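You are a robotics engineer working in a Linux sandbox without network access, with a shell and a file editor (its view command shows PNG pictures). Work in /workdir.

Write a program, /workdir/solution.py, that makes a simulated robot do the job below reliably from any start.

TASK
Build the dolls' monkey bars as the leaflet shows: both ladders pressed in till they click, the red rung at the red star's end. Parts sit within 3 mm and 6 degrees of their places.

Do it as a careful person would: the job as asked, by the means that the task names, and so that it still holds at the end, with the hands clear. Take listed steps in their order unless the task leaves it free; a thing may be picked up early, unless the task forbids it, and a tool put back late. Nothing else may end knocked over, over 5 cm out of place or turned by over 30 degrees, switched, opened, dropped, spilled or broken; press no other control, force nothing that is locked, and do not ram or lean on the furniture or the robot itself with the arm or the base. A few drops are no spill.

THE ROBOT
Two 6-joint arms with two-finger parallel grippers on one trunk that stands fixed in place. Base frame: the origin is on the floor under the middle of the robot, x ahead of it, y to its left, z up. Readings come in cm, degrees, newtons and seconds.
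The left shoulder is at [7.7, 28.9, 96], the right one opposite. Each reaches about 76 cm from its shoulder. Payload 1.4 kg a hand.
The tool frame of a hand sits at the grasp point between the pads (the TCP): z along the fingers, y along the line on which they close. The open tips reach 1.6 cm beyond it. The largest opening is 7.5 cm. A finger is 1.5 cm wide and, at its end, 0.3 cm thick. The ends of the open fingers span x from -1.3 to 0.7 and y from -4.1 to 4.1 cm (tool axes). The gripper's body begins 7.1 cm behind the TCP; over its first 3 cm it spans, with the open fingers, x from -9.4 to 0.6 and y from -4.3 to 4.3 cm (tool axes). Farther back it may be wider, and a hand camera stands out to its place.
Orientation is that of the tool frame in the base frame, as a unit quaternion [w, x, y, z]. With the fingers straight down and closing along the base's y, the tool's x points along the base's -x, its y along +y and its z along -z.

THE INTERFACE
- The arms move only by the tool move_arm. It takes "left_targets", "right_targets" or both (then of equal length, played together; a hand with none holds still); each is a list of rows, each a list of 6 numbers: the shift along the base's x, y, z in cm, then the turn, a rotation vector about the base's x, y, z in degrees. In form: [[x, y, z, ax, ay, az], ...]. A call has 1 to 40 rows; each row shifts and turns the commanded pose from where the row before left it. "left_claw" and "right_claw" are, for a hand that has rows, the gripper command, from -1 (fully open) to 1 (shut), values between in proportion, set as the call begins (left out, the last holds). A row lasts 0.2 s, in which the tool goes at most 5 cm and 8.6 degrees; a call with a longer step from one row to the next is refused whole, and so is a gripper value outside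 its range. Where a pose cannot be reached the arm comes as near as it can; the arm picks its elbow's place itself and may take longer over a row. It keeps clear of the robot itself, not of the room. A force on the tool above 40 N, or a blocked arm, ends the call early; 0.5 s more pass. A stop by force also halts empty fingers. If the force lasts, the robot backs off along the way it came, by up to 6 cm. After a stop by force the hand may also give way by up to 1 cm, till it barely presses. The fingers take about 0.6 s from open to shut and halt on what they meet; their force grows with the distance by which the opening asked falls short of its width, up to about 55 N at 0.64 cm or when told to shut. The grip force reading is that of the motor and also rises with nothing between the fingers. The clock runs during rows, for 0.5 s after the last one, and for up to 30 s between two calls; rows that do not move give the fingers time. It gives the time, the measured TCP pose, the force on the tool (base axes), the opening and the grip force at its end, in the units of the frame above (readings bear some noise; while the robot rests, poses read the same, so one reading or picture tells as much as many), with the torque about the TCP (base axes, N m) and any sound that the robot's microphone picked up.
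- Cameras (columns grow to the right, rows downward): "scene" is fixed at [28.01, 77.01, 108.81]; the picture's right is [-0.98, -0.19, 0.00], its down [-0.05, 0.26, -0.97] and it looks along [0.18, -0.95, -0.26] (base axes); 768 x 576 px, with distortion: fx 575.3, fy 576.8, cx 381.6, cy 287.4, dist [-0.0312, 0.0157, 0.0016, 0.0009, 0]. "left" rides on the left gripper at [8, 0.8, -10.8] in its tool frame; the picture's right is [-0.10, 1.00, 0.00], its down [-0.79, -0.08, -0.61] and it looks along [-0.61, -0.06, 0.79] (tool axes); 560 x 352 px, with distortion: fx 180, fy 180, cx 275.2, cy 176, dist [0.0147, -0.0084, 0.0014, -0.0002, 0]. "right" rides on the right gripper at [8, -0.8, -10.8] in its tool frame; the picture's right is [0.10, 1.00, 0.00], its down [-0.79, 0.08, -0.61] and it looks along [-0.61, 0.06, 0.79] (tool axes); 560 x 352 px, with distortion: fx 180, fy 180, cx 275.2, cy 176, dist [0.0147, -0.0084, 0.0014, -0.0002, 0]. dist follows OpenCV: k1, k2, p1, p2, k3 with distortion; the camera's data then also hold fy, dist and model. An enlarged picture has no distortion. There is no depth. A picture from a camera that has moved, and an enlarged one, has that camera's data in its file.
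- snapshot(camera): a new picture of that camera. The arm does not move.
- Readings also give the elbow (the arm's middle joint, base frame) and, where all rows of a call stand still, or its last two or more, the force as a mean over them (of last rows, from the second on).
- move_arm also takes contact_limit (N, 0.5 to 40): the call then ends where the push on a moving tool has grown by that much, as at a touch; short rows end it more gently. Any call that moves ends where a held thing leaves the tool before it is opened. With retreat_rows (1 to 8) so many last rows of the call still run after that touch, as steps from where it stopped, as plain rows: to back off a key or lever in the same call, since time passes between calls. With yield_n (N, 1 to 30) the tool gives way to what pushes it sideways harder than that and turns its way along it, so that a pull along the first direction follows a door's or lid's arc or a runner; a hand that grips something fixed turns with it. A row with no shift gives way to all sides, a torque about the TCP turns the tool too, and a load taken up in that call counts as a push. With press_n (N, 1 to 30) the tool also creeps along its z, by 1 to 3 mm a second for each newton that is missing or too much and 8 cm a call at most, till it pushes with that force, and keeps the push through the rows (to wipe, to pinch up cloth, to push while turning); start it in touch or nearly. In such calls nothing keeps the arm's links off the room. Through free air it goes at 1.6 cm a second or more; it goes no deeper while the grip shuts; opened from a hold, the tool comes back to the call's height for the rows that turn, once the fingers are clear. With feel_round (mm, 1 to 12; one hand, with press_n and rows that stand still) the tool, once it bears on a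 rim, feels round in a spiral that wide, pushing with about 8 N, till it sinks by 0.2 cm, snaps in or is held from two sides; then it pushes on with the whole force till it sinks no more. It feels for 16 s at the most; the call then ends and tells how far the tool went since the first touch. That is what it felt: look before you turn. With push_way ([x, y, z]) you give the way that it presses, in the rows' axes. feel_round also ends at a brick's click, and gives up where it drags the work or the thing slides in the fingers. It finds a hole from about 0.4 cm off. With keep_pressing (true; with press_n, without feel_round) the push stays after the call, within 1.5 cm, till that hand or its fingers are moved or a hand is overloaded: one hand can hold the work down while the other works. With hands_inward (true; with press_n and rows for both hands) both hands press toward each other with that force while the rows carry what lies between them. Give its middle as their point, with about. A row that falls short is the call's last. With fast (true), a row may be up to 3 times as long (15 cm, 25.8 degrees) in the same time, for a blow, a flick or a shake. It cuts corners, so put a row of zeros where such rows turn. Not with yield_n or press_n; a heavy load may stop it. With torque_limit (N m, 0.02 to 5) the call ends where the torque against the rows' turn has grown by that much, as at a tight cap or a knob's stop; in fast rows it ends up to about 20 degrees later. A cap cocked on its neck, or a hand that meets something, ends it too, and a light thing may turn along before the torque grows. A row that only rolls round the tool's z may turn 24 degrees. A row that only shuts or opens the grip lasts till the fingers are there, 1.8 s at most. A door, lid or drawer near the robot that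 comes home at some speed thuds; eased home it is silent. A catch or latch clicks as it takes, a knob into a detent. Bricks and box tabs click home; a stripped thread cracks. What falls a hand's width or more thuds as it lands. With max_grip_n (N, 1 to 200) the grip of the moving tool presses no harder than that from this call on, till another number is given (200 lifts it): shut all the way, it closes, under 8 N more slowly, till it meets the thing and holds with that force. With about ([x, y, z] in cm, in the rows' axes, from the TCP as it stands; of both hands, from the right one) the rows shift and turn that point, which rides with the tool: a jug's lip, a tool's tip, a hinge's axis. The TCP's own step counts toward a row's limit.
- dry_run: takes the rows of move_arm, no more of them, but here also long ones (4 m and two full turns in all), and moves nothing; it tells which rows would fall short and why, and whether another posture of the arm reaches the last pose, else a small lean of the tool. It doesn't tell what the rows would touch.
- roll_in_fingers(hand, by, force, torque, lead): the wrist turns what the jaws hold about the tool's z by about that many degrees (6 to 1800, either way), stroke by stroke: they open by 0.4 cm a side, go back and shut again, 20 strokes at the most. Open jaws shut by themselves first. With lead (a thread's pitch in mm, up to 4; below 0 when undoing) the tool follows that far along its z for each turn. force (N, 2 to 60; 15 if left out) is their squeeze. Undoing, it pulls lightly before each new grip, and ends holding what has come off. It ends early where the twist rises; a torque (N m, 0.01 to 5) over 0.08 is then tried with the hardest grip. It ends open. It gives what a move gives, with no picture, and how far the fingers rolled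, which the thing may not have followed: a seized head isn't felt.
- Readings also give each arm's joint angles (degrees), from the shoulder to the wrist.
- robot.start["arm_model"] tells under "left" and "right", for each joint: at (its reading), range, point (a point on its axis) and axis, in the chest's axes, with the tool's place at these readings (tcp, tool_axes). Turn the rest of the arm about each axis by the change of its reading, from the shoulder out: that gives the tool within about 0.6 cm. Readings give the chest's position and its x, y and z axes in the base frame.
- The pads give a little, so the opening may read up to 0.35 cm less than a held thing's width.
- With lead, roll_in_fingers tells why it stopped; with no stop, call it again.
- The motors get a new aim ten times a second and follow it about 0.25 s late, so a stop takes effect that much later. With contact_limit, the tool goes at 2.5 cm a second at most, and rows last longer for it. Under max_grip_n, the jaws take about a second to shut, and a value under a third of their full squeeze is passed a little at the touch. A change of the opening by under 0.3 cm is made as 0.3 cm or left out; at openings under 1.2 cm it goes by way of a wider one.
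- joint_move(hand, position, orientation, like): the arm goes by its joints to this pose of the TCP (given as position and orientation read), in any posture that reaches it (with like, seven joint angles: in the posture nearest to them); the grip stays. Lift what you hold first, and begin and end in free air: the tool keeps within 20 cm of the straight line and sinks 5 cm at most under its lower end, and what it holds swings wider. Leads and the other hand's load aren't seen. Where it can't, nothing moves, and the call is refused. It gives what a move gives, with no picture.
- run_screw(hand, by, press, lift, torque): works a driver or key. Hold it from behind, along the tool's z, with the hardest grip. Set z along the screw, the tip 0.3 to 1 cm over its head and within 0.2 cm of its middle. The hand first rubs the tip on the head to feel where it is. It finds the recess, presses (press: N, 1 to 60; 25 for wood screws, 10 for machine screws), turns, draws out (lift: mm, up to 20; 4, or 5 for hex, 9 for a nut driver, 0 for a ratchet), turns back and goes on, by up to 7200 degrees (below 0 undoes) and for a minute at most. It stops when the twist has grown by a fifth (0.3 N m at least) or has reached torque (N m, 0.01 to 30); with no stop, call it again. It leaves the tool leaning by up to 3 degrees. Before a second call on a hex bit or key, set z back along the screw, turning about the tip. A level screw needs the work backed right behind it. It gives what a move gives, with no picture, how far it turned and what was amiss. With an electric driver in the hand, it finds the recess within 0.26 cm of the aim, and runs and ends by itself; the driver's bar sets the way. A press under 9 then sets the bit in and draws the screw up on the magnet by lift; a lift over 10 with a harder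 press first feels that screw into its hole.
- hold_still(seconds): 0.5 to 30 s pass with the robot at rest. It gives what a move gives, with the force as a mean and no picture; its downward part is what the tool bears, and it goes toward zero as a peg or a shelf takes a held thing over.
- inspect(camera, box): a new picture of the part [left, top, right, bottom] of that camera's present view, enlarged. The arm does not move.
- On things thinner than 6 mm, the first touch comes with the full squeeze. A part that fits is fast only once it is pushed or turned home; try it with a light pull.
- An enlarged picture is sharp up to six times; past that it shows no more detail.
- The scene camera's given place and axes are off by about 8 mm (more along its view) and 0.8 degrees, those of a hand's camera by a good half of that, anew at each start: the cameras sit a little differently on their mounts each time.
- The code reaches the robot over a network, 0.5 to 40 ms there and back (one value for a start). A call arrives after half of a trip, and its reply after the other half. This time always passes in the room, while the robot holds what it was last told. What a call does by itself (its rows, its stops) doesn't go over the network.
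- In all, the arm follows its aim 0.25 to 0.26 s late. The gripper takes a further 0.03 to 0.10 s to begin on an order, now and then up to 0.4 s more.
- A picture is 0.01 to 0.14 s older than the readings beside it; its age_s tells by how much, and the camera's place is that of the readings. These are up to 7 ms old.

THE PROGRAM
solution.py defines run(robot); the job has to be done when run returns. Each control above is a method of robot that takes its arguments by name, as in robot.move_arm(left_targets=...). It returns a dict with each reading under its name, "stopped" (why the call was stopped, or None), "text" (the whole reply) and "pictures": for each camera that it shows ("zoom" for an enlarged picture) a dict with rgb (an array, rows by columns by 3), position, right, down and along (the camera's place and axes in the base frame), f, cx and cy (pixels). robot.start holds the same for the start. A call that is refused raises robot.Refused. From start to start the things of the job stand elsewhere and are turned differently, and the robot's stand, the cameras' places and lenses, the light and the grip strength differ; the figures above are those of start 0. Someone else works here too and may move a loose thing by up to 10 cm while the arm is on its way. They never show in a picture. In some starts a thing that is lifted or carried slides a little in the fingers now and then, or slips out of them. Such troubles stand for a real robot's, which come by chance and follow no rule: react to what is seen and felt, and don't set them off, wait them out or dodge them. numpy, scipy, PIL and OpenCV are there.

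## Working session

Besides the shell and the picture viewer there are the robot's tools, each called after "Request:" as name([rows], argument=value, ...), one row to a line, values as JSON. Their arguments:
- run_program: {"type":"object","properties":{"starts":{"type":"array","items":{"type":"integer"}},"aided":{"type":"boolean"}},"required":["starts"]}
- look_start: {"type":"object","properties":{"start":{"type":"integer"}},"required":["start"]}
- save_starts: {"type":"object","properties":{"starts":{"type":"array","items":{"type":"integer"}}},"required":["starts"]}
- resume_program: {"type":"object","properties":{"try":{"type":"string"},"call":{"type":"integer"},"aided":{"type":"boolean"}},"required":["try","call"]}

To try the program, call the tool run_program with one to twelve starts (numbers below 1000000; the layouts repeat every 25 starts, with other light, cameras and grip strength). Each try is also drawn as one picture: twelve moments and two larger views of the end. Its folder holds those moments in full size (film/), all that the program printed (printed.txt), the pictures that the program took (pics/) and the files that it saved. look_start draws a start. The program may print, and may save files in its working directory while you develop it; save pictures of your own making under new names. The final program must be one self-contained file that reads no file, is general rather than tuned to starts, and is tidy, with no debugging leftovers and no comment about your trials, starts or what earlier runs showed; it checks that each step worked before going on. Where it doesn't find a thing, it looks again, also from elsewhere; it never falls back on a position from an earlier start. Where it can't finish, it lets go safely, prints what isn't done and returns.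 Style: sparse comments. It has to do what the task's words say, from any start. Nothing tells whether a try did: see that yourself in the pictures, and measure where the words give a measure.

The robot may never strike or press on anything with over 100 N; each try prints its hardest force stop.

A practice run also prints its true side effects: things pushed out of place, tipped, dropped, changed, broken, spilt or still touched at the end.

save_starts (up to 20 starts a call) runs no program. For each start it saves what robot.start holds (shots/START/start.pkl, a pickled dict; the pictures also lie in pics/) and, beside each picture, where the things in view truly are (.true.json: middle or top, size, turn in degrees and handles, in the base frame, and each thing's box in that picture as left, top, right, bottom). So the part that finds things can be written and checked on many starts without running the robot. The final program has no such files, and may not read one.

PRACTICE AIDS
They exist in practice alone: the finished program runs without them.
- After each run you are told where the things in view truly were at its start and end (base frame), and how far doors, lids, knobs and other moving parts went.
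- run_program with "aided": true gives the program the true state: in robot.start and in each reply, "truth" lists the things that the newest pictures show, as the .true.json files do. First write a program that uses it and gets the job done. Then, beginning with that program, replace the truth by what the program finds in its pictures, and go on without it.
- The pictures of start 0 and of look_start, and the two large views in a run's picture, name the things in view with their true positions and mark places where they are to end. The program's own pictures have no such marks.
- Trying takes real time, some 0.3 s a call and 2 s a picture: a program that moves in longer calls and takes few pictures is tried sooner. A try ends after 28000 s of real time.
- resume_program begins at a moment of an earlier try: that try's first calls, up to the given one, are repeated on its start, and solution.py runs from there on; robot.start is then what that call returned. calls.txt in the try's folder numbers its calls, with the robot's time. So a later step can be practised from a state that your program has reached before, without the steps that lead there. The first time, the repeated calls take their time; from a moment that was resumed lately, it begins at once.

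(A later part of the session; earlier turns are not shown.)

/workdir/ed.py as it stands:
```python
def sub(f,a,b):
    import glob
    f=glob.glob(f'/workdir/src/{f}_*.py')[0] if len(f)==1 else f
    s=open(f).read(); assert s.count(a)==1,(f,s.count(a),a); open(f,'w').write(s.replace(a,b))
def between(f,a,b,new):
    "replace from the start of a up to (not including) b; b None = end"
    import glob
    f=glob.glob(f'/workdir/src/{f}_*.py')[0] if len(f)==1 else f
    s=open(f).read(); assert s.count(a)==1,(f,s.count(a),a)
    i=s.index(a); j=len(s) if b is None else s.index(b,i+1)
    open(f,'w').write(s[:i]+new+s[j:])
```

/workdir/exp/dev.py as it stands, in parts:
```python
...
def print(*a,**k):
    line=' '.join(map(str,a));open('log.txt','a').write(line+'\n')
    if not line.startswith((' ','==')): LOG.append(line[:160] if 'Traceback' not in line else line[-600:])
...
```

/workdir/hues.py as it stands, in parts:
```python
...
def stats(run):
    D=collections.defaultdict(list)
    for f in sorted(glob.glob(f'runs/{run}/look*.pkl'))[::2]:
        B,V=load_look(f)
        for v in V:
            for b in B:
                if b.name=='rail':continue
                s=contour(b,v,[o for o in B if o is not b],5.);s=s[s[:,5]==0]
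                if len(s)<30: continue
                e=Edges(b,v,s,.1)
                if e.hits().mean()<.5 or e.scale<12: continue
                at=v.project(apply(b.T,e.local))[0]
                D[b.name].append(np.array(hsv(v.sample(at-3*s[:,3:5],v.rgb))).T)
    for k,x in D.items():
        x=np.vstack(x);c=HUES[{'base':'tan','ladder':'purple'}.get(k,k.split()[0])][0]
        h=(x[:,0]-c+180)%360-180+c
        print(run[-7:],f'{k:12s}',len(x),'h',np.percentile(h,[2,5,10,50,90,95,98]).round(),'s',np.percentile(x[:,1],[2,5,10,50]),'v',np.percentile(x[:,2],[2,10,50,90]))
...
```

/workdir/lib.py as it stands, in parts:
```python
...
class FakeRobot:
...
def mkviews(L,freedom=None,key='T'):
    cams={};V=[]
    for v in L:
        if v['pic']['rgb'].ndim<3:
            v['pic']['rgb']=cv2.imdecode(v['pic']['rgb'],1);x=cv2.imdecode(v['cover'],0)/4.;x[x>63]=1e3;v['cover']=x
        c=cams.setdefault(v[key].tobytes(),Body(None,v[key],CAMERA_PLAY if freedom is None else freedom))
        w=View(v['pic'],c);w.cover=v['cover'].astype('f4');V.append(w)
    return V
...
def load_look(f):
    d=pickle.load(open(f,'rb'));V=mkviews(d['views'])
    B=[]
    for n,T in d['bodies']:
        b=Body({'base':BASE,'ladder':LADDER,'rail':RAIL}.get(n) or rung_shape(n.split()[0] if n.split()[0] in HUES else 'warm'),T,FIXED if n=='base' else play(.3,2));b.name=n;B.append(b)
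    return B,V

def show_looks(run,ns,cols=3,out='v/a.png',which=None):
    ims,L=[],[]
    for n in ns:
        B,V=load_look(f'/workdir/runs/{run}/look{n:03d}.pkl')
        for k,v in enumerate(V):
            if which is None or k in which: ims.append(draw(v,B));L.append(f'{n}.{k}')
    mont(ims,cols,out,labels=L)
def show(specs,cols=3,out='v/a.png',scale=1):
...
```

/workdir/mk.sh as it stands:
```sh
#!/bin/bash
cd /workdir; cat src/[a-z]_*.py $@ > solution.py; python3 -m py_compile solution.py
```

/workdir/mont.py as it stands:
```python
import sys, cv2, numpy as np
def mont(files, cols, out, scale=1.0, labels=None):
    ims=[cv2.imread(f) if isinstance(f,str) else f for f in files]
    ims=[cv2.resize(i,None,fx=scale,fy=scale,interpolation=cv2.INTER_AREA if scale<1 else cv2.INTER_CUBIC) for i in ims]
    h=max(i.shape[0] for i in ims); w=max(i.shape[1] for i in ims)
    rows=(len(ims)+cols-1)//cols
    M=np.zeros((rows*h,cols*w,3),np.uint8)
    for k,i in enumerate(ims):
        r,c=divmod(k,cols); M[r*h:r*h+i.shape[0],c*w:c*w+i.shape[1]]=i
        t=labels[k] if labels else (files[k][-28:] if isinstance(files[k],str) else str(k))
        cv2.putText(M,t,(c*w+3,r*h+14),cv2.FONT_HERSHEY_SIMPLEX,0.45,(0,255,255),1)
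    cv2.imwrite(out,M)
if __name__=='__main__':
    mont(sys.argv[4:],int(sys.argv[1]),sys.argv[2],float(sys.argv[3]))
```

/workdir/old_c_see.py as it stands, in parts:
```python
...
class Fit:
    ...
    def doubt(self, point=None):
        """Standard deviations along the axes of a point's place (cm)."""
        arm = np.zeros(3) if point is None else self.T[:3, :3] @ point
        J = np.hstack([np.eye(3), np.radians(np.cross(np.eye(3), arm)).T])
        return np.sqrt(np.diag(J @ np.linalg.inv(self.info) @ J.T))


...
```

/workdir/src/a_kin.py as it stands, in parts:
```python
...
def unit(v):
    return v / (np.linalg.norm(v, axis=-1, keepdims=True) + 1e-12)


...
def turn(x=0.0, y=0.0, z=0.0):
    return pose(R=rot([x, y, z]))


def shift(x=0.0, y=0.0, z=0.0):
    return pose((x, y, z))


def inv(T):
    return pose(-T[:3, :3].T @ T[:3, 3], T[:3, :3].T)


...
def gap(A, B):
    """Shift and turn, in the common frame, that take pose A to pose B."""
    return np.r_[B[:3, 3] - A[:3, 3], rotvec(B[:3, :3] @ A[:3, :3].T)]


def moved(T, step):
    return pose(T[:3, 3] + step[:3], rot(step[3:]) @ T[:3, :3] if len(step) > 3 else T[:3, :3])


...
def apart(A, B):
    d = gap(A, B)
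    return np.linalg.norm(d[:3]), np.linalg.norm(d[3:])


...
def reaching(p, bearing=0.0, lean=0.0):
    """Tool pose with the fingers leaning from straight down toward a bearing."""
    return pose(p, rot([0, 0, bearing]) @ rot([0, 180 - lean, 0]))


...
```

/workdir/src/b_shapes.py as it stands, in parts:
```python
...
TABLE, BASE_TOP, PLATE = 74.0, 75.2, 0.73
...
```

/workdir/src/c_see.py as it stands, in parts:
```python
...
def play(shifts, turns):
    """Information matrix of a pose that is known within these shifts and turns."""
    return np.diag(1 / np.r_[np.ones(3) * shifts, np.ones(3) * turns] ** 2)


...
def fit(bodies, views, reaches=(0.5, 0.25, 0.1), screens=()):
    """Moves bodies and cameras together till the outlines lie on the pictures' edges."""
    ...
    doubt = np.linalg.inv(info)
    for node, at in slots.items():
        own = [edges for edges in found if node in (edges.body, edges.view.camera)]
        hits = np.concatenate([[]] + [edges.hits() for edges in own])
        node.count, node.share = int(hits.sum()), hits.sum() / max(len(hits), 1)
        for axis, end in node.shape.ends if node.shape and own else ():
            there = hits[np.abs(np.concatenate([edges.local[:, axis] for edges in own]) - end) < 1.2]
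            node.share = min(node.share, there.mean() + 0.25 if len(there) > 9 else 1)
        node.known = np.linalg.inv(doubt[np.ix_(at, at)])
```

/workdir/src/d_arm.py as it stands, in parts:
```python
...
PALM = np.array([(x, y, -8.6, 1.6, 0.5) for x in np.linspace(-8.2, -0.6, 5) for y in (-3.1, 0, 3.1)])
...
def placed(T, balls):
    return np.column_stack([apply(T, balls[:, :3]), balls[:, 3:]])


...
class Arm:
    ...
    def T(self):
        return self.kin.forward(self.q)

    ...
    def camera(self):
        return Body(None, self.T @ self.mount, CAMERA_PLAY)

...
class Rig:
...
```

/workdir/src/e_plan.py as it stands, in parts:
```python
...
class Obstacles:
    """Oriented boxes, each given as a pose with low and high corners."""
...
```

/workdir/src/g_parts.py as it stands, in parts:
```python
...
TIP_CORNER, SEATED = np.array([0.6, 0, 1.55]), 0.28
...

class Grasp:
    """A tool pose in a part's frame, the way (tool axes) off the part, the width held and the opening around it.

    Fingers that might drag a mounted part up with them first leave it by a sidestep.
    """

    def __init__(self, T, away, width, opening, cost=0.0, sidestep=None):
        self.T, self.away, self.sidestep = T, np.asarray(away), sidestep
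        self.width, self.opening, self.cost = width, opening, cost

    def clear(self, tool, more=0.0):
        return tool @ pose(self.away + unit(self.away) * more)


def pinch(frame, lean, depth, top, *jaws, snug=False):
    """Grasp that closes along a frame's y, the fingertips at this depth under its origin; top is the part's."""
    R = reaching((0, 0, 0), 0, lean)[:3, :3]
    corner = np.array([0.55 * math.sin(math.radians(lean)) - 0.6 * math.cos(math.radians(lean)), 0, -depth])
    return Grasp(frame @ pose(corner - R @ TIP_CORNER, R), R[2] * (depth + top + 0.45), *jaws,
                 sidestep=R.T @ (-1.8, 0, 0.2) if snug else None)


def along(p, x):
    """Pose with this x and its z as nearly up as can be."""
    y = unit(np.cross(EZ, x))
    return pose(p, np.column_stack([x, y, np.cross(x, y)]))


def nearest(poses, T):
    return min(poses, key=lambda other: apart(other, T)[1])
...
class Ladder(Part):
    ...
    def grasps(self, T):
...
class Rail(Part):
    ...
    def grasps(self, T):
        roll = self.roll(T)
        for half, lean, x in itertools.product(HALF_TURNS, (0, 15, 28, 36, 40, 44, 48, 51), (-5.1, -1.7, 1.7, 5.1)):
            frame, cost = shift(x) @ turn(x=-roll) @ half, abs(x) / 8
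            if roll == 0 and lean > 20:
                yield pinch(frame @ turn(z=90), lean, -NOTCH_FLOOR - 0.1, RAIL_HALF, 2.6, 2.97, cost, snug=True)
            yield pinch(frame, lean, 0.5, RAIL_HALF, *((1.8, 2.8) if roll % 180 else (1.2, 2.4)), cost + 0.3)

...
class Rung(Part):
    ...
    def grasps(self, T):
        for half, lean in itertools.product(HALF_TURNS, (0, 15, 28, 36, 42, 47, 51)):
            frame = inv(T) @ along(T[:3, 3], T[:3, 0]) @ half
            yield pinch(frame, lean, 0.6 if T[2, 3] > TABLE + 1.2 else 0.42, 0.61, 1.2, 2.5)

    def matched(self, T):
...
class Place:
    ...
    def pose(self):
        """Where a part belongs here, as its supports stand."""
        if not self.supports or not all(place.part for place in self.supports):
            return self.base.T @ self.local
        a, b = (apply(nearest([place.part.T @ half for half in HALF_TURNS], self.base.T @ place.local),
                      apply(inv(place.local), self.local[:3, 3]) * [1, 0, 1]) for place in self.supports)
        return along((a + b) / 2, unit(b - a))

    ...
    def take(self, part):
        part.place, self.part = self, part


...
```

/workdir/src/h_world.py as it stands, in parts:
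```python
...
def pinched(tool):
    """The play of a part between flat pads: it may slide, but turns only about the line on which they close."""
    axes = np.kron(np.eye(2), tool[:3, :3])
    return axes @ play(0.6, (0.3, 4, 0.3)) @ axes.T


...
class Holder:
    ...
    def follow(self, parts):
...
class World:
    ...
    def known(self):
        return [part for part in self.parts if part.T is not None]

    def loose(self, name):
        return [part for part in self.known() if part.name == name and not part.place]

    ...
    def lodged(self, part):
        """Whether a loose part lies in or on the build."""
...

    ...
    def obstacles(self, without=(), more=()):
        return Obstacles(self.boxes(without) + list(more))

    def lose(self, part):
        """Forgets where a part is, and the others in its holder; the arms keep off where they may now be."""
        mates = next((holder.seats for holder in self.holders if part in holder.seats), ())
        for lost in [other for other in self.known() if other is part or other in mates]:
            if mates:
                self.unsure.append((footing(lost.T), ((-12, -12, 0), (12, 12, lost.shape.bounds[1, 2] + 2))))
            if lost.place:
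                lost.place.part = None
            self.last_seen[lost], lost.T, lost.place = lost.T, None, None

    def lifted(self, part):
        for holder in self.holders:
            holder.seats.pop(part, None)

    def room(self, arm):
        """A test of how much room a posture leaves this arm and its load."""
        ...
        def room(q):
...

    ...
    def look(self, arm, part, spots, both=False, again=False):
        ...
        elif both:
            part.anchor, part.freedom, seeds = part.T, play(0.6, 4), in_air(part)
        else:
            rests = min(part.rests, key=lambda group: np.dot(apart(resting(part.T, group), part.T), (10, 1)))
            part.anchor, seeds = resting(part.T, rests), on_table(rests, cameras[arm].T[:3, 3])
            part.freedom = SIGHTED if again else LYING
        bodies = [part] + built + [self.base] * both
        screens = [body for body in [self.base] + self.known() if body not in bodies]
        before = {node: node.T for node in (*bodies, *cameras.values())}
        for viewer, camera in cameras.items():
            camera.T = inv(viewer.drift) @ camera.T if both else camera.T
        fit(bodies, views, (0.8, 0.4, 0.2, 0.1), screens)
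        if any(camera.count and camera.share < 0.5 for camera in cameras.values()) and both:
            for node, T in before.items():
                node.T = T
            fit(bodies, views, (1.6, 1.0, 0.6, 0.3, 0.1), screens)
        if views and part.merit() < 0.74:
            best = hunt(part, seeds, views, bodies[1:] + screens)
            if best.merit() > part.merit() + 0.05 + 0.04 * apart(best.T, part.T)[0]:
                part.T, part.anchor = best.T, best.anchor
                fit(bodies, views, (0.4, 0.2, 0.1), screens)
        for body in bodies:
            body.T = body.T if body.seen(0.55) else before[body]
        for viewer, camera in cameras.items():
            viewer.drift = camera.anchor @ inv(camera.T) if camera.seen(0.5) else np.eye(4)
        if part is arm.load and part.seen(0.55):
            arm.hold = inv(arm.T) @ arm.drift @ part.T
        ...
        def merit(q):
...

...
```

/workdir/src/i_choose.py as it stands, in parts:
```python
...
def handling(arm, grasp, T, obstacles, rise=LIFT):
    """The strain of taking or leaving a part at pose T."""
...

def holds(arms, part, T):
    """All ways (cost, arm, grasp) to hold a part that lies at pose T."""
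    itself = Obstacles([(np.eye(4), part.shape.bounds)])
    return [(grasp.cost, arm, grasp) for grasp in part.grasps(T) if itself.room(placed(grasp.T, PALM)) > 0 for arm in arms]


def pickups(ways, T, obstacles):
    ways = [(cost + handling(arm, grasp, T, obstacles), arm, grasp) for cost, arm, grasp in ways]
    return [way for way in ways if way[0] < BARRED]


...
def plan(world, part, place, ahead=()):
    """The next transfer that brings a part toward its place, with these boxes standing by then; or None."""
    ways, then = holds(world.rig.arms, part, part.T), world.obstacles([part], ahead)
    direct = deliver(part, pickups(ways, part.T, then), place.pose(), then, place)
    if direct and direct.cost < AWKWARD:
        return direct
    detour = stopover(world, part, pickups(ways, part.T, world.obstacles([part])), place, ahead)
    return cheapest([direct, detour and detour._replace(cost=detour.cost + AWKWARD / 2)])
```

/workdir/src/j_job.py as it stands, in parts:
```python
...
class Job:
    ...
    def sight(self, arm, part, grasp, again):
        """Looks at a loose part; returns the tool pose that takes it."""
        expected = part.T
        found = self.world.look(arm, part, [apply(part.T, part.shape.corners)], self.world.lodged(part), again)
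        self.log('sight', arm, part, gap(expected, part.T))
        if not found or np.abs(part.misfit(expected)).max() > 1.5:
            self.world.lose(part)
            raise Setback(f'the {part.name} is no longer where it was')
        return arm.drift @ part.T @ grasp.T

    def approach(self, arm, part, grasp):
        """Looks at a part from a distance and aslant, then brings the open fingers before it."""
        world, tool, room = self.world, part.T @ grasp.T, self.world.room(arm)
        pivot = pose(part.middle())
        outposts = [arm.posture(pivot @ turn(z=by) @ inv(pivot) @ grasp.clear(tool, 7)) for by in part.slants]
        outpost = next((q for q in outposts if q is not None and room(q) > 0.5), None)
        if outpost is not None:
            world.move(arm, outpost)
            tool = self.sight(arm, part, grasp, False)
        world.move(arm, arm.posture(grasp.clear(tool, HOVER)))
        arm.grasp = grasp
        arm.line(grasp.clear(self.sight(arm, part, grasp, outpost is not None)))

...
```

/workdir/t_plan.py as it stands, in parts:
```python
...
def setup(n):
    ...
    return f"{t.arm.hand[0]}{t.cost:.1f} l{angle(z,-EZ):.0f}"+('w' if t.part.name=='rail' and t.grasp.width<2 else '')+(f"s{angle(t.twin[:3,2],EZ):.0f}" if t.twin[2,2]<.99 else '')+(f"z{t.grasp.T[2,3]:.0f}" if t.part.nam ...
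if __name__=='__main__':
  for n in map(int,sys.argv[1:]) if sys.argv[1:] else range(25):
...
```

Request:
run_program(starts=[30,50,51,52,53,54])

```text
start 30: the program ran to its end; ended at 613 s after 594 calls; force stops 0; side effects: none; picture: runs/027_start30/film.png
truly, at the start (base frame, cm): notched rail middle [44.1, 14.6, 74.9], turned 93.0 degrees; notched rail middle [38.8, -4.1, 74.9], turned -174.0 degrees; red rung middle [48.1, -23.0, 75.6], turned -68.0 degrees; orange rung middle [43.1, -11.0, 75.6], turned -68.0 degrees; yellow rung middle [49.8, -27.2, 75.6], turned -68.0 degrees; green rung middle [44.8, -15.0, 75.6], turned -68.0 degrees; blue rung middle [46.5, -19.1, 75.6], turned -68.0 degrees; end ladder middle [55.0, 31.3, 82.6], turned -91.0 degrees; end ladder middle [54.9, 24.5, 82.6], turned -91.0 degrees; rung holder middle [46.4, -19.0, 75.0], turned -68.0 degrees; tower roof middle [50.3, 53.5, 76.9], turned -93.0 degrees; ladder holder middle [55.0, 27.9, 74.9], turned -91.0 degrees; tower post middle [62.0, 50.0, 79.2], turned -90.0 degrees; tower post middle [62.0, 56.0, 79.2], turned -90.0 degrees; tower post middle [67.6, 50.0, 79.2], turned -90.0 degrees
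truly, at the end (base frame, cm): notched rail middle [59.8, 0.1, 90.1], turned 90.0 degrees; notched rail middle [53.8, 0.1, 90.1], turned 90.0 degrees; red rung middle [56.8, 6.9, 90.4], turned -90.0 degrees; orange rung middle [56.8, 3.4, 90.4], turned -90.0 degrees; yellow rung middle [56.8, 0.1, 90.4], turned -90.0 degrees; green rung middle [56.9, -3.4, 90.4], turned -90.0 degrees; blue rung middle [65.9, -19.1, 74.6], turned 162.0 degrees; end ladder middle [56.8, 10.2, 83.2], turned -90.0 degrees; end ladder middle [56.8, -10.2, 83.2], turned -90.0 degrees; rung holder middle [46.0, -18.3, 75.0], turned -68.0 degrees; tower roof middle [50.3, 53.5, 76.9], turned -93.0 degrees; ladder holder middle [54.7, 27.9, 74.9], turned -92.0 degrees; tower post middle [62.0, 50.0, 79.2], turned -90.0 degrees
DROP rail at [43.  1. 97.] opening 0.0
rail: DROP
DROP blue rung at [ 61. -17. 106.] opening 0.0
blue rung: DROP
blue rung: a straight move is out of reach
blue rung: no way was found to bring it there
blue rung: a straight move is out of reach
blue rung: no way was found to bring it there
blue rung: a straight move is out of reach
blue rung: no way was found to bring it there
blue rung: a straight move is out of reach
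Not done: blue rung
time 543

start 50: the program ran to its end; ended at 431 s after 462 calls; force stops 0; side effects: none; picture: runs/027_start50/film.png
truly, at the start (base frame, cm): notched rail middle [35.9, 15.1, 74.9], turned -27.0 degrees; notched rail middle [29.8, -11.3, 74.9], turned -125.0 degrees; red rung middle [54.9, -34.9, 75.6], turned -100.0 degrees; orange rung middle [57.1, -22.0, 75.6], turned -100.0 degrees; yellow rung middle [54.1, -39.4, 75.6], turned -100.0 degrees; green rung middle [56.3, -26.4, 75.6], turned -100.0 degrees; blue rung middle [55.6, -30.7, 75.6], turned -100.0 degrees; end ladder middle [65.6, 28.3, 82.6], turned -120.0 degrees; end ladder middle [62.2, 22.4, 82.6], turned -120.0 degrees; tower roof middle [50.3, 53.5, 76.9], turned -93.0 degrees; rung holder middle [55.6, -30.6, 75.0], turned -100.0 degrees; tower post middle [62.0, 50.0, 79.2], turned -90.0 degrees; tower post middle [62.0, 56.0, 79.2], turned -90.0 degrees; tower post middle [67.6, 50.0, 79.2], turned -90.0 degrees; post holder middle [64.8, 53.0, 74.8], turned -90.0 degrees; ladder holder middle [63.9, 25.4, 74.9], turned -120.0 degrees
truly, at the end (base frame, cm): notched rail middle [59.8, 0.0, 90.1], turned -90.0 degrees; notched rail middle [53.8, 0.0, 90.1], turned -90.0 degrees; red rung middle [62.2, -15.2, 74.6], turned -97.0 degrees; orange rung middle [57.1, -22.0, 75.6], turned -101.0 degrees; yellow rung middle [54.1, -39.4, 75.6], turned -100.0 degrees; green rung middle [56.3, -26.4, 75.6], turned -100.0 degrees; blue rung middle [55.6, -30.7, 75.6], turned -100.0 degrees; end ladder middle [56.8, 10.2, 83.2], turned -90.0 degrees; end ladder middle [56.8, -10.2, 83.2], turned -90.0 degrees; tower roof middle [50.3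, 53.5, 76.9], turned -93.0 degrees; rung holder middle [55.6, -30.6, 75.0], turned -100.0 degrees; tower post middle [62.0, 50.0, 79.2], turned -90.0 degrees
DROP rail at [60. -0. 90.] opening 2.48
rail: DROP
DROP red rung at [ 63. -23.  89.] opening 0.0
red rung: DROP
red rung: no way was found to bring it there
red rung: no way was found to bring it there
red rung: no way was found to bring it there
red rung: no way was found to bring it there
red rung: no way was found to bring it there
red rung: no way was found to bring it there
red rung: no way was found to bring it there
Not done: red rung, orange rung, yellow rung, green rung, blue rung
time 415

start 51: the program ran to its end; ended at 547 s after 535 calls; force stops 0; side effects: none; picture: runs/027_start51/film.png
truly, at the start (base frame, cm): notched rail middle [51.3, 16.6, 74.9], turned 74.0 degrees; notched rail middle [38.2, -6.9, 74.9], turned 15.0 degrees; red rung middle [49.0, -31.7, 75.6], turned -77.0 degrees; orange rung middle [46.1, -18.9, 75.6], turned -77.0 degrees; yellow rung middle [50.0, -36.1, 75.6], turned -77.0 degrees; green rung middle [47.0, -23.2, 75.6], turned -77.0 degrees; blue rung middle [48.0, -27.5, 75.6], turned -77.0 degrees; end ladder middle [67.1, 29.2, 82.6], turned -114.0 degrees; end ladder middle [64.4, 23.0, 82.6], turned -114.0 degrees; rung holder middle [48.0, -27.4, 75.0], turned -77.0 degrees; tower roof middle [50.3, 53.5, 76.9], turned -93.0 degrees; tower post middle [62.0, 50.0, 79.2], turned -90.0 degrees; tower post middle [62.0, 56.0, 79.2], turned -90.0 degrees; monkey bars leaflet middle [73.6, -5.5, 87.3], turned -92.0 degrees; tower post middle [67.6, 50.0, 79.2], turned -90.0 degrees; post holder middle [64.8, 53.0, 74.8], turned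 -90.0 degrees
truly, at the end (base frame, cm): notched rail middle [59.9, 0.0, 90.1], turned 90.0 degrees; notched rail middle [53.8, 0.0, 90.1], turned -90.0 degrees; red rung middle [56.9, 6.8, 90.4], turned -89.0 degrees; orange rung middle [56.9, 3.4, 90.4], turned -90.0 degrees; yellow rung middle [56.9, 0.0, 90.4], turned -90.0 degrees; green rung middle [56.9, -3.4, 90.4], turned -90.0 degrees; blue rung middle [56.9, -6.8, 90.4], turned -89.0 degrees; end ladder middle [56.8, 10.2, 83.2], turned -90.0 degrees; end ladder middle [56.8, -10.2, 83.2], turned -90.0 degrees; rung holder middle [48.1, -27.7, 75.0], turned -77.0 degrees; tower roof middle [50.3, 53.5, 76.9], turned -93.0 degrees; tower post middle [62.0, 50.0, 79.2], turned -90.0 degrees
DROP rail at [60.  1. 92.] opening 0.0
rail: DROP
DROP yellow rung at [ 50. -36.  79.] opening 0.0
yellow rung: DROP
Done.
time 500

start 52: the program ran to its end; ended at 596 s after 602 calls; force stops 0; side effects: none; picture: runs/027_start52/film.png
truly, at the start (base frame, cm): notched rail middle [47.9, 5.9, 74.9], turned -108.0 degrees; notched rail middle [67.1, 8.4, 74.9], turned -90.0 degrees; red rung middle [53.3, -30.2, 75.6], turned -60.0 degrees; orange rung middle [46.9, -18.9, 75.6], turned -60.0 degrees; yellow rung middle [55.5, -34.2, 75.6], turned -60.0 degrees; green rung middle [49.0, -22.7, 75.6], turned -60.0 degrees; blue rung middle [51.2, -26.5, 75.6], turned -60.0 degrees; end ladder middle [50.7, 28.4, 82.6], turned -95.0 degrees; end ladder middle [50.1, 21.7, 82.6], turned -95.0 degrees; rung holder middle [51.2, -26.5, 75.0], turned -60.0 degrees; tower roof middle [50.3, 53.5, 76.9], turned -93.0 degrees; ladder holder middle [50.4, 25.1, 74.9], turned -95.0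 degrees; tower post middle [62.0, 50.0, 79.2], turned -90.0 degrees; tower post middle [62.0, 56.0, 79.2], turned -90.0 degrees; tower post middle [67.6, 50.0, 79.2], turned -90.0 degrees
truly, at the end (base frame, cm): notched rail middle [59.8, 0.0, 90.1], turned -90.0 degrees; notched rail middle [53.8, 0.0, 90.1], turned -90.0 degrees; red rung middle [56.9, 6.8, 90.4], turned -90.0 degrees; orange rung middle [56.8, 3.4, 90.4], turned -90.0 degrees; yellow rung middle [56.7, 0.0, 90.4], turned -90.0 degrees; green rung middle [56.9, -3.4, 90.4], turned -90.0 degrees; blue rung middle [56.7, -6.8, 90.4], turned -90.0 degrees; end ladder middle [56.8, 10.2, 83.2], turned -90.0 degrees; end ladder middle [56.8, -10.2, 83.2], turned -90.0 degrees; rung holder middle [51.2, -26.5, 75.0], turned -60.0 degrees; ladder holder middle [50.4, 25.0, 74.9], turned -96.0 degrees; tower roof middle [50.3, 53.5, 76.9], turned -93.0 degrees; tower post middle [62.0, 50.0, 79.2], turned -90.0 degrees
DROP rail at [47.  8. 81.] opening 0.0
rail: DROP
DROP yellow rung at [ 55. -34.  78.] opening 0.0
yellow rung: DROP
Done.
time 533

start 53: the program ran to its end; ended at 736 s after 709 calls; force stops 0; side effects: none; picture: runs/027_start53/film.png
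truly, at the start (base frame, cm): notched rail middle [37.7, 21.5, 74.9], turned 9.0 degrees; notched rail middle [64.8, -8.6, 74.9], turned -89.0 degrees; red rung middle [48.1, -33.9, 75.6], turned -103.0 degrees; orange rung middle [50.9, -21.2, 75.6], turned -103.0 degrees; yellow rung middle [47.1, -38.4, 75.6], turned -103.0 degrees; green rung middle [50.0, -25.5, 75.6], turned -103.0 degrees; blue rung middle [49.0, -29.8, 75.6], turned -103.0 degrees; end ladder middle [54.9, 29.5, 82.6], turned -60.0 degrees; end ladder middle [58.3, 23.6, 82.6], turned -60.0 degrees; ladder holder middle [56.6, 26.6, 74.9], turned -60.0 degrees; rung holder middle [49.0, -29.7, 75.0], turned -103.0 degrees
truly, at the end (base frame, cm): notched rail middle [53.8, -0.1, 90.1], turned -90.0 degrees; notched rail middle [59.8, 0.0, 90.1], turned -90.0 degrees; red rung middle [56.7, 6.8, 90.4], turned -90.0 degrees; orange rung middle [56.8, 3.3, 90.4], turned -90.0 degrees; yellow rung middle [56.9, 0.0, 90.4], turned -90.0 degrees; green rung middle [56.8, -3.4, 90.4], turned -89.0 degrees; blue rung middle [56.7, -6.9, 90.4], turned -89.0 degrees; end ladder middle [56.8, 10.2, 83.2], turned -90.0 degrees; end ladder middle [56.8, -10.2, 83.2], turned -90.0 degrees; rung holder middle [49.0, -29.7, 75.0], turned -103.0 degrees; tower roof middle [50.3, 53.5, 76.9], turned -93.0 degrees; ladder holder middle [56.5, 26.6, 74.9], turned -59.0 degrees; tower post middle [62.0, 50.0, 79.2], turned -90.0 degrees
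rail: the held rail was not seen
DROP rail at [36. 23. 86.] opening 0.0
rail: DROP
DROP orange rung at [ 50. -22.  79.] opening 0.0
orange rung: DROP
Done.
time 709

start 54: the program ran to its end; ended at 517 s after 497 calls; force stops 0; side effects: none; picture: runs/027_start54/film.png
truly, at the start (base frame, cm): notched rail middle [44.0, 19.6, 74.9], turned -60.0 degrees; notched rail middle [34.7, -11.8, 74.9], turned -42.0 degrees; red rung middle [52.9, -34.4, 75.6], turned -114.0 degrees; orange rung middle [58.1, -22.4, 75.6], turned -114.0 degrees; yellow rung middle [51.1, -38.5, 75.6], turned -114.0 degrees; green rung middle [56.4, -26.5, 75.6], turned -114.0 degrees; blue rung middle [54.6, -30.5, 75.6], turned -114.0 degrees; end ladder middle [70.1, 28.8, 82.6], turned -70.0 degrees; end ladder middle [72.4, 22.5, 82.6], turned -70.0 degrees; rung holder middle [54.6, -30.4, 75.0], turned -114.0 degrees
truly, at the end (base frame, cm): notched rail middle [59.9, 0.1, 90.1], turned -90.0 degrees; notched rail middle [53.8, 0.1, 90.1], turned -90.0 degrees; red rung middle [56.8, 6.8, 90.4], turned -90.0 degrees; orange rung middle [56.9, 3.5, 90.4], turned -90.0 degrees; yellow rung middle [56.8, 0.0, 90.4], turned -90.0 degrees; green rung middle [57.0, -3.3, 90.4], turned -90.0 degrees; blue rung middle [56.9, -6.8, 90.4], turned -90.0 degrees; end ladder middle [56.8, 10.2, 83.2], turned -90.0 degrees; end ladder middle [56.8, -10.2, 83.2], turned -90.0 degrees; rung holder middle [54.5, -30.6, 75.0], turned -113.0 degrees; tower roof middle [50.3, 53.5, 76.9], turned -93.0 degrees; tower post middle [62.0, 50.0, 79.2], turned -90.0 degrees
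DROP rail at [60. -1. 94.] opening 0.0
rail: DROP
DROP yellow rung at [ 51. -39.  79.] opening 0.0
yellow rung: DROP
Done.
time 474
```

```bash
cd /workdir; cat > /tmp/e3.py <<'E'
from ed import *
between('g','class Grasp:','def along(p, x)','''class Grasp:
    """A tool pose in a part's frame, the way (tool axes) off the part, the width held and the opening around it.

    Fingers that might drag a mounted part up with them first leave it by a sidestep. With a skew they come down
    aslant, and turn the part by that many degrees as they close.
    """

    def __init__(self, T, away, width, opening, cost=0.0, sidestep=None, skew=0):
        self.T, self.away, self.sidestep, self.skew = T, np.asarray(away), sidestep, skew
        self.width, self.cost = width, cost + abs(skew) / 15
        self.opening = (opening + width * math.sin(math.radians(abs(skew)))) / math.cos(math.radians(skew))

    def turned(self, T):
        """The pose in which the closing fingers leave a part that lies at pose T."""
        return moved(T, np.r_[np.zeros(5), self.skew])

    def clear(self, tool, more=0.0):
        return tool @ pose(self.away + unit(self.away) * more)


def pinch(frame, lean, depth, top, *jaws, snug=False, skew=0):
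    """Grasp that closes along a frame's y, the fingertips at this depth under its origin; top is the part's."""
    R = reaching((0, 0, 0), 0, lean)[:3, :3]
    corner = np.array([0.55 * math.sin(math.radians(lean)) - 0.6 * math.cos(math.radians(lean)), 0, -depth])
    return Grasp(frame @ pose(corner - R @ TIP_CORNER, R), R[2] * (depth + top + 0.45), *jaws,
                 sidestep=R.T @ (-1.8, 0, 0.2) if snug else None, skew=skew)


''')
sub('g','''            yield pinch(frame, lean, 0.6 if T[2, 3] > TABLE + 1.2 else 0.42, 0.61, 1.2, 2.5)
''','''            yield pinch(frame, lean, 0.6, 0.61, 1.2, 2.5)
            for skew in (0, -20, 20, -38, 38, -52, 52):
                yield pinch(frame, lean, 0.42, 0.61, 1.2, 2.5, 0.5, skew=skew)
''')
sub('i','''def holds(arms, part, T):
    """All ways (cost, arm, grasp) to hold a part that lies at pose T."""
    itself = Obstacles([(np.eye(4), part.shape.bounds)])
    return [(grasp.cost, arm, grasp) for grasp in part.grasps(T) if itself.room(placed(grasp.T, PALM)) > 0 for arm in arms]
''','''def holds(arms, part, T, may_turn=False):
    """All ways (cost, arm, grasp) to hold a part that lies at pose T."""
    itself = Obstacles([(np.eye(4), part.shape.bounds)])
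    return [(grasp.cost, arm, grasp) for grasp in part.grasps(T) for arm in arms
            if (may_turn or not grasp.skew) and itself.room(placed(grasp.T, PALM)) > 0]
''')
sub('i','handling(arm, grasp, T, obstacles), arm, grasp)','handling(arm, grasp, grasp.turned(T), obstacles), arm, grasp)')
sub('i','''    ways, then = holds(world.rig.arms, part, part.T), world.obstacles([part], ahead)
''','''    may_turn = not world.lodged(part) and not world.mates(part)
    ways, then = holds(world.rig.arms, part, part.T, may_turn), world.obstacles([part], ahead)
''')
sub('h','''    def lose(self, part):
        """Forgets where a part is, and the others in its holder; the arms keep off where they may now be."""
        mates = next((holder.seats for holder in self.holders if part in holder.seats), ())
''','''    def mates(self, part):
        """All parts in the holder that this one is in."""
        return next((holder.seats for holder in self.holders if part in holder.seats), ())

    def lose(self, part):
        """Forgets where a part is, and the others in its holder; the arms keep off where they may now be."""
        mates = self.mates(part)
''')
sub('h','''        for holder in self.holders:
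            holder.follow(self.known())''','''        for holder in self.holders:
            holder.follow([part for part in self.known() if np.any(np.abs(part.T - self.base.T)[:2, 3] > (6, 13))])''')
sub('j','return arm.drift @ part.T @ grasp.T','return arm.drift @ grasp.turned(part.T) @ grasp.T')
sub('j','self.world, part.T @ grasp.T, self.world.room(arm)','self.world, grasp.turned(part.T) @ grasp.T, self.world.room(arm)')
E
PYTHONPATH=. python3 /tmp/e3.py; cat > t_drop.py <<'E'
from t_plan import *
# where can a dropped rung be fetched from, with ladders and rails standing?
rig,W=setup(int(sys.argv[1]));job=Job(rig.robot);job.rig,job.world=rig,W
for pl in W.places[:4]:
    p=W.loose(pl.name)[0];p.T=pl.pose();pl.take(p)
pl=W.places[4];p=W.loose(pl.name)[0];W.lifted(p);W.leaflet=shift(70,0,TABLE)@turn(y=20),W.leaflet[1]
for x in range(68,43,-4):
    row=[]
    for y in range(-24,1,4):
        z=75.81 if abs(x-57)<5.8 and abs(y)<14 else 74.61;s=''
        for yaw in (0,45,90,135):
            p.T=shift(x,y,z)@turn(z=yaw)
            if W.obstacles([p]).room(placed(p.T,p.balls*[1,1,1,.8,0]))<0: s+='.';continue
            ways=pickups(holds(rig.arms,p,p.T,True),p.T,W.obstacles([p]))
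            s+='#' if not ways else 'o' if not min(ways,key=lambda w:w[0])[2].skew else 's'
        row.append(s)
    print(x,*row)
E
time python3 t_drop.py 8;  grep -B8 -A3 "was not seen" runs/027_start53/log.txt | cut -c1-180
```

```text
68 ..#. ..#. ..#. ..#. ..#. ..#. ..#.
64 ooss ooss sos. ..#. ..#. ..#. ..#.
60 ooso ooso #... #... #..# #### ####
56 s..o oooo #... #... #... #### ####
52 #... oooo o..o o.ss os#. os#s os#s
48 oo.. oooo o.oo ..so ..s. ..s. ..s.
44 oooo oooo oooo oooo oooo oooo oooo
   settle 1.9097012463761913
  25 aim rail s0.58/1043 d [ 0.13  0.   -0.07  0.6  21.67  0.49] off [-0.63 -0.13  2.43 -0.62 -0.13  2.4 ] cams 0.64/1072/0.3 0.81/1327/0.1
   settle 3.5075238026524014
  26 aim rail s0.75/1212 d [-0.11  0.02  0.   -0.51 -4.82  0.22] off [-0.05  0.    2.32 -0.24  0.    2.43] cams 0.89/1412/0.2 0.78/1194/0.1
   settle 1.4803555610116004
   down 1.33 [ 0.16  0.03  2.    0.2  -0.82 -0.16] [-3.6 -1.5  0.3]
   down 0.67 [ 0.49  0.18  2.08  1.09 -2.46 -0.18] [-0.9  0.6  3. ]
  27 aim rail s0.53/965 d [0. 0. 0. 0. 0. 0.] off [0.47 0.19 1.98 0.5  0.18 2.34] cams 0.75/1119/0.1 0.79/1180/0.2
rail: the held rail was not seen
== t343 c295 rail right cost 0.0 [-1.69  1.03  1.39] lean 68 w 2.6 spin 0 from [59.5  -0.51 95.61] 
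  28 aim rail s0.82/887 d [-0.11 -0.05  0.19  0.15  0.77  0.14] off [ 0.19 -0.13  4.4   0.35 -0.13  4.48] cams 0.93/1292/0.1 0.91/1659/0.2
  29 aim rail s0.94/1254 d [  0.     0.06  -0.13  -0.14 -18.93  -0.15] off [ 0.12 -0.1   2.98  0.19 -0.1   2.97] cams 0.94/1472/0.1 0.96/1928/0.2
real	0m7.930s
user	0m8.004s
sys	0m0.056s
```

```bash
cd /workdir; grep -B16 -A0 "25 aim rail" runs/027_start53/log.txt | cut -c1-180; python3 -c "
from lib import *
show([('027_start53',24,[2,5]),('027_start53',25,None)],cols=3)
"
```

```text
   push 8 [-0.18 -0.01 -0.29 -0.2  -0.13 -0.31] [-2.4  0.8 10.4] False
   push 11 [-0.26 -0.03 -0.45 -0.09 -0.13 -0.44] [-4.  1. 14.] False
   push 14 [-0.46 -0.29 -0.63  0.09  0.1  -0.75] [-4.4  1.9 16.5] False
   push 17 [-0.51 -0.33 -0.77  0.14  0.07 -0.78] [-6.1  2.9 19.3] False
   push 20 [-0.54 -0.33 -0.89  0.19 -0.11 -0.87] [-4.3  1.2 22. ] False
   !! 223 ['heard: snap']
   push 22.5 [-0.77 -0.26 -1.54  0.61  0.3  -0.87] [-5.6  2.6 23.6] True
== t259 c227 rail right cost 0.2 [-1.7   0.74  1.48] lean 48 w 2.6 spin 0 from [38.13  0.02 74.93] 
  20 sight rail s0.97/412 d [-0.06  0.01 -0.04  0.35  1.3   0.16] cams 0.97/412/0.0
  21 sight rail s0.95/399 d [ 0.   -0.04  0.01 -0.01 -0.01  0.03] cams 0.95/399/0.0
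   reach [-0.09 -0.08 -0.05]
   closed 2.48 [ 0.   -0.08  0.1  -0.14 -0.06  0.02]
  22 lifted rail s0.87/345 d [ 0.01 -0.1  -0.03 -0.02 -0.49 -0.09] cams 0.87/345/0.0
  23 aim rail s0.93/1281 d [-0.03 -0.    0.05  0.27 -0.24  0.09] off [ 0.   -0.19  4.25 -0.06 -0.19  4.22] cams 0.96/1319/0.2 0.92/1325/0.1
  24 aim rail s0.63/1079 d [ 0.13  0.02 -0.05 -0.16  0.93 -0.7 ] off [-0.2  -0.22  2.69 -0.28 -0.23  2.35] cams 0.79/1289/0.2 0.74/1175/0.1
   settle 1.9097012463761913
  25 aim rail s0.58/1043 d [ 0.13  0.   -0.07  0.6  21.67  0.49] off [-0.63 -0.13  2.43 -0.62 -0.13  2.4 ] cams 0.64/1072/0.3 0.81/1327/0.1
```

View /workdir/v/a.png

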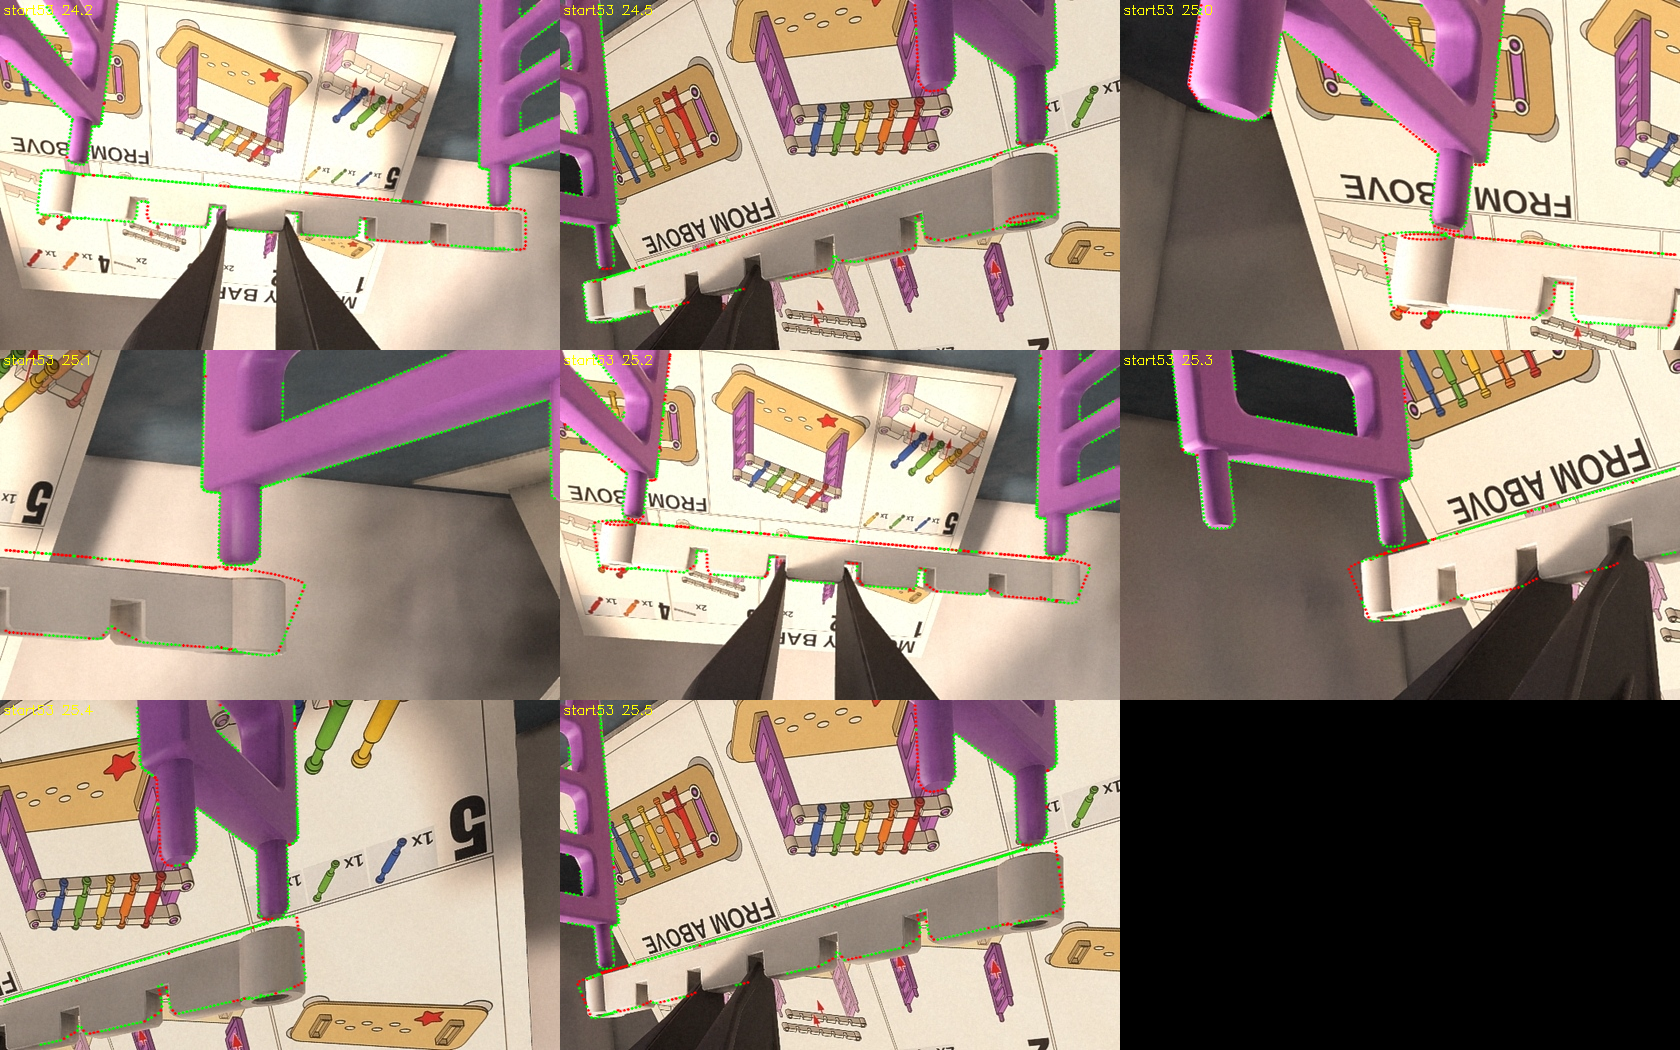

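```bash
cd /workdir; cat > /tmp/e4.py <<'E'
from ed import *
sub('c','''        node.known = np.linalg.inv(doubt[np.ix_(at, at)])
''','''        node.known = np.linalg.inv(doubt[np.ix_(at, at)])


def widening_fit(bodies, views, screens):
    """Fits with ever wider reach till the first body and the cameras agree well with the pictures; keeps the best."""
    cameras = list(dict.fromkeys(view.camera for view in views))
    start, results = {node: node.T for node in bodies + cameras}, []
    for reaches in ((0.3, 0.2, 0.1), (0.8, 0.4, 0.2, 0.1), (1.6, 1.0, 0.6, 0.3, 0.1)):
        for node, T in start.items():
            node.T = T
        fit(bodies, views, reaches, screens)
        merits = [bodies[0].merit()] + [camera.merit() for camera in cameras if camera.count]
        results.append((np.mean(merits), {node: dict(vars(node)) for node in start}))
        if min(merits) > 0.85:
            break
    for node, state in max(results, key=lambda result: result[0])[1].items():
        vars(node).update(state)
''')
E
PYTHONPATH=. python3 /tmp/e4.py; cat > replay.py <<'E'
from lib import *
def cams(d):
    out={}
    for v in d['views']: out.setdefault(v['anchor'].tobytes(),(v['anchor'],v['T']))
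    return list(out.values())
def replay(run,n,how):
    p=pickle.load(open(f'runs/{run}/look{n-1:03d}.pkl','rb'));d=pickle.load(open(f'runs/{run}/look{n:03d}.pkl','rb'))
    if p['what']!='aim' or d['what']!='aim': return
    pc,dc=cams(p),cams(d)
    if len(pc)!=2 or len(dc)!=2: return
    B,_=load_look(f'runs/{run}/look{n:03d}.pkl');V=mkviews(d['views'],key='anchor');C=list(dict.fromkeys(v.camera for v in V))
    for c,(a,T) in zip(C,pc): c.T=inv(a@inv(T))@c.anchor
    part=B[d['part']];was=part.T;part.T=part.anchor=C[0].T@inv(pc[0][1])@p['bodies'][p['part']][1]
    tool=C[0].T@inv(MOUNT);part.freedom=pinched(tool)
    base=B[0];built=[b for b in B[1:] if b is not part and np.all(abs(b.T-base.T)[:2,3]<(4,11)) and b.T[2,3]>75.1]
    for b in built: b.freedom=play(.06,.4) if b.name=='ladder' else play(.12,1)
    bodies=[part]+built+[base];screens=[b for b in B if b not in bodies]
    t=time.time()
    if how=='old': fit(bodies,V,(.8,.4,.2,.1),screens)
    else: widening_fit(bodies,V,screens)
    return part.name,part.share,min(c.share for c in C),part.T,time.time()-t
MOUNT=Rig(FakeRobot(0)).arms[0].mount
if __name__=='__main__':
  for run in sys.argv[1:]:
    R=[]
    for f in sorted(glob.glob(f'runs/{run}/look*.pkl'))[1:]:
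        n=int(f[-7:-4]);a=replay(run,n,'old')
        if not a: continue
        b=replay(run,n,'new');g=gap(a[3],b[3]);R.append((a[1],b[1],a[2],b[2],a[4],b[4],np.linalg.norm(g[:3])))
        if abs(a[1]-b[1])>.06 or np.linalg.norm(g[:3])>.06: print(run,n,a[0],np.array([a[1],b[1],a[2],b[2]]),g)
    print(run,len(R),np.mean(R,0).round(3).tolist())
E
python3 replay.py 027_start53 025_start30 025_start41 2>&1 | tail -40
```

```text
027_start53 24 rail [0.63 0.93 0.74 0.91] [ 0.    0.03  0.1   0.49  0.26 -0.04]
027_start53 30 rail [0.78 0.94 0.82 0.94] [-0.1   0.06  0.1  -0.52  1.15 -0.44]
027_start53 31 rail [0.73 0.96 0.76 0.95] [-0.12  0.08  0.1  -0.44  1.15 -0.38]
027_start53 34 rail [0.68 0.92 0.74 0.93] [-0.15  0.09  0.17 -0.85  3.03 -0.66]
027_start53 35 rail [0.55 0.58 0.69 0.7 ] [ 0.   -0.07 -0.   -0.04  0.14 -0.07]
027_start53 34 [0.845, 0.874, 0.875, 0.895, 0.311, 0.489, 0.024]
025_start30 85 [0.876, 0.882, 0.807, 0.81, 0.387, 1.135, 0.005]
025_start41 78 green rung [0.84 0.89 0.9  0.9 ] [-0.07  0.01  0.02 -0.02  0.16  0.07]
025_start41 87 blue rung [0.81 0.85 0.89 0.9 ] [-0.09  0.    0.03 -0.04  0.22  0.03]
025_start41 28 [0.916, 0.92, 0.914, 0.915, 0.267, 0.343, 0.01]
```

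```bash
cd /workdir; cat > /tmp/e5.py <<'E'
from ed import *
between('h','        fit(bodies, views, (0.8, 0.4, 0.2, 0.1), screens)\n','        if views and part.merit() < 0.74:','''        widening_fit(bodies, views, screens)
''')
sub('h','''        before = {node: node.T for node in (*bodies, *cameras.values())}
''','''        before = {body: body.T for body in bodies}
''')
sub('h','if best.merit() > part.merit() + 0.05 + 0.04 * apart(best.T, part.T)[0]:','if best.share > 0.7 and best.merit() > part.merit() + 0.05 + 0.04 * apart(best.T, part.T)[0]:')
E
PYTHONPATH=. python3 /tmp/e5.py; cat > exp/d1.py <<'E'
def DROPS(rng): return [rng.integers(0,2)]
E
./mk.sh exp/dev.py exp/chaos.py exp/d1.py
```

```text
(no output)
```

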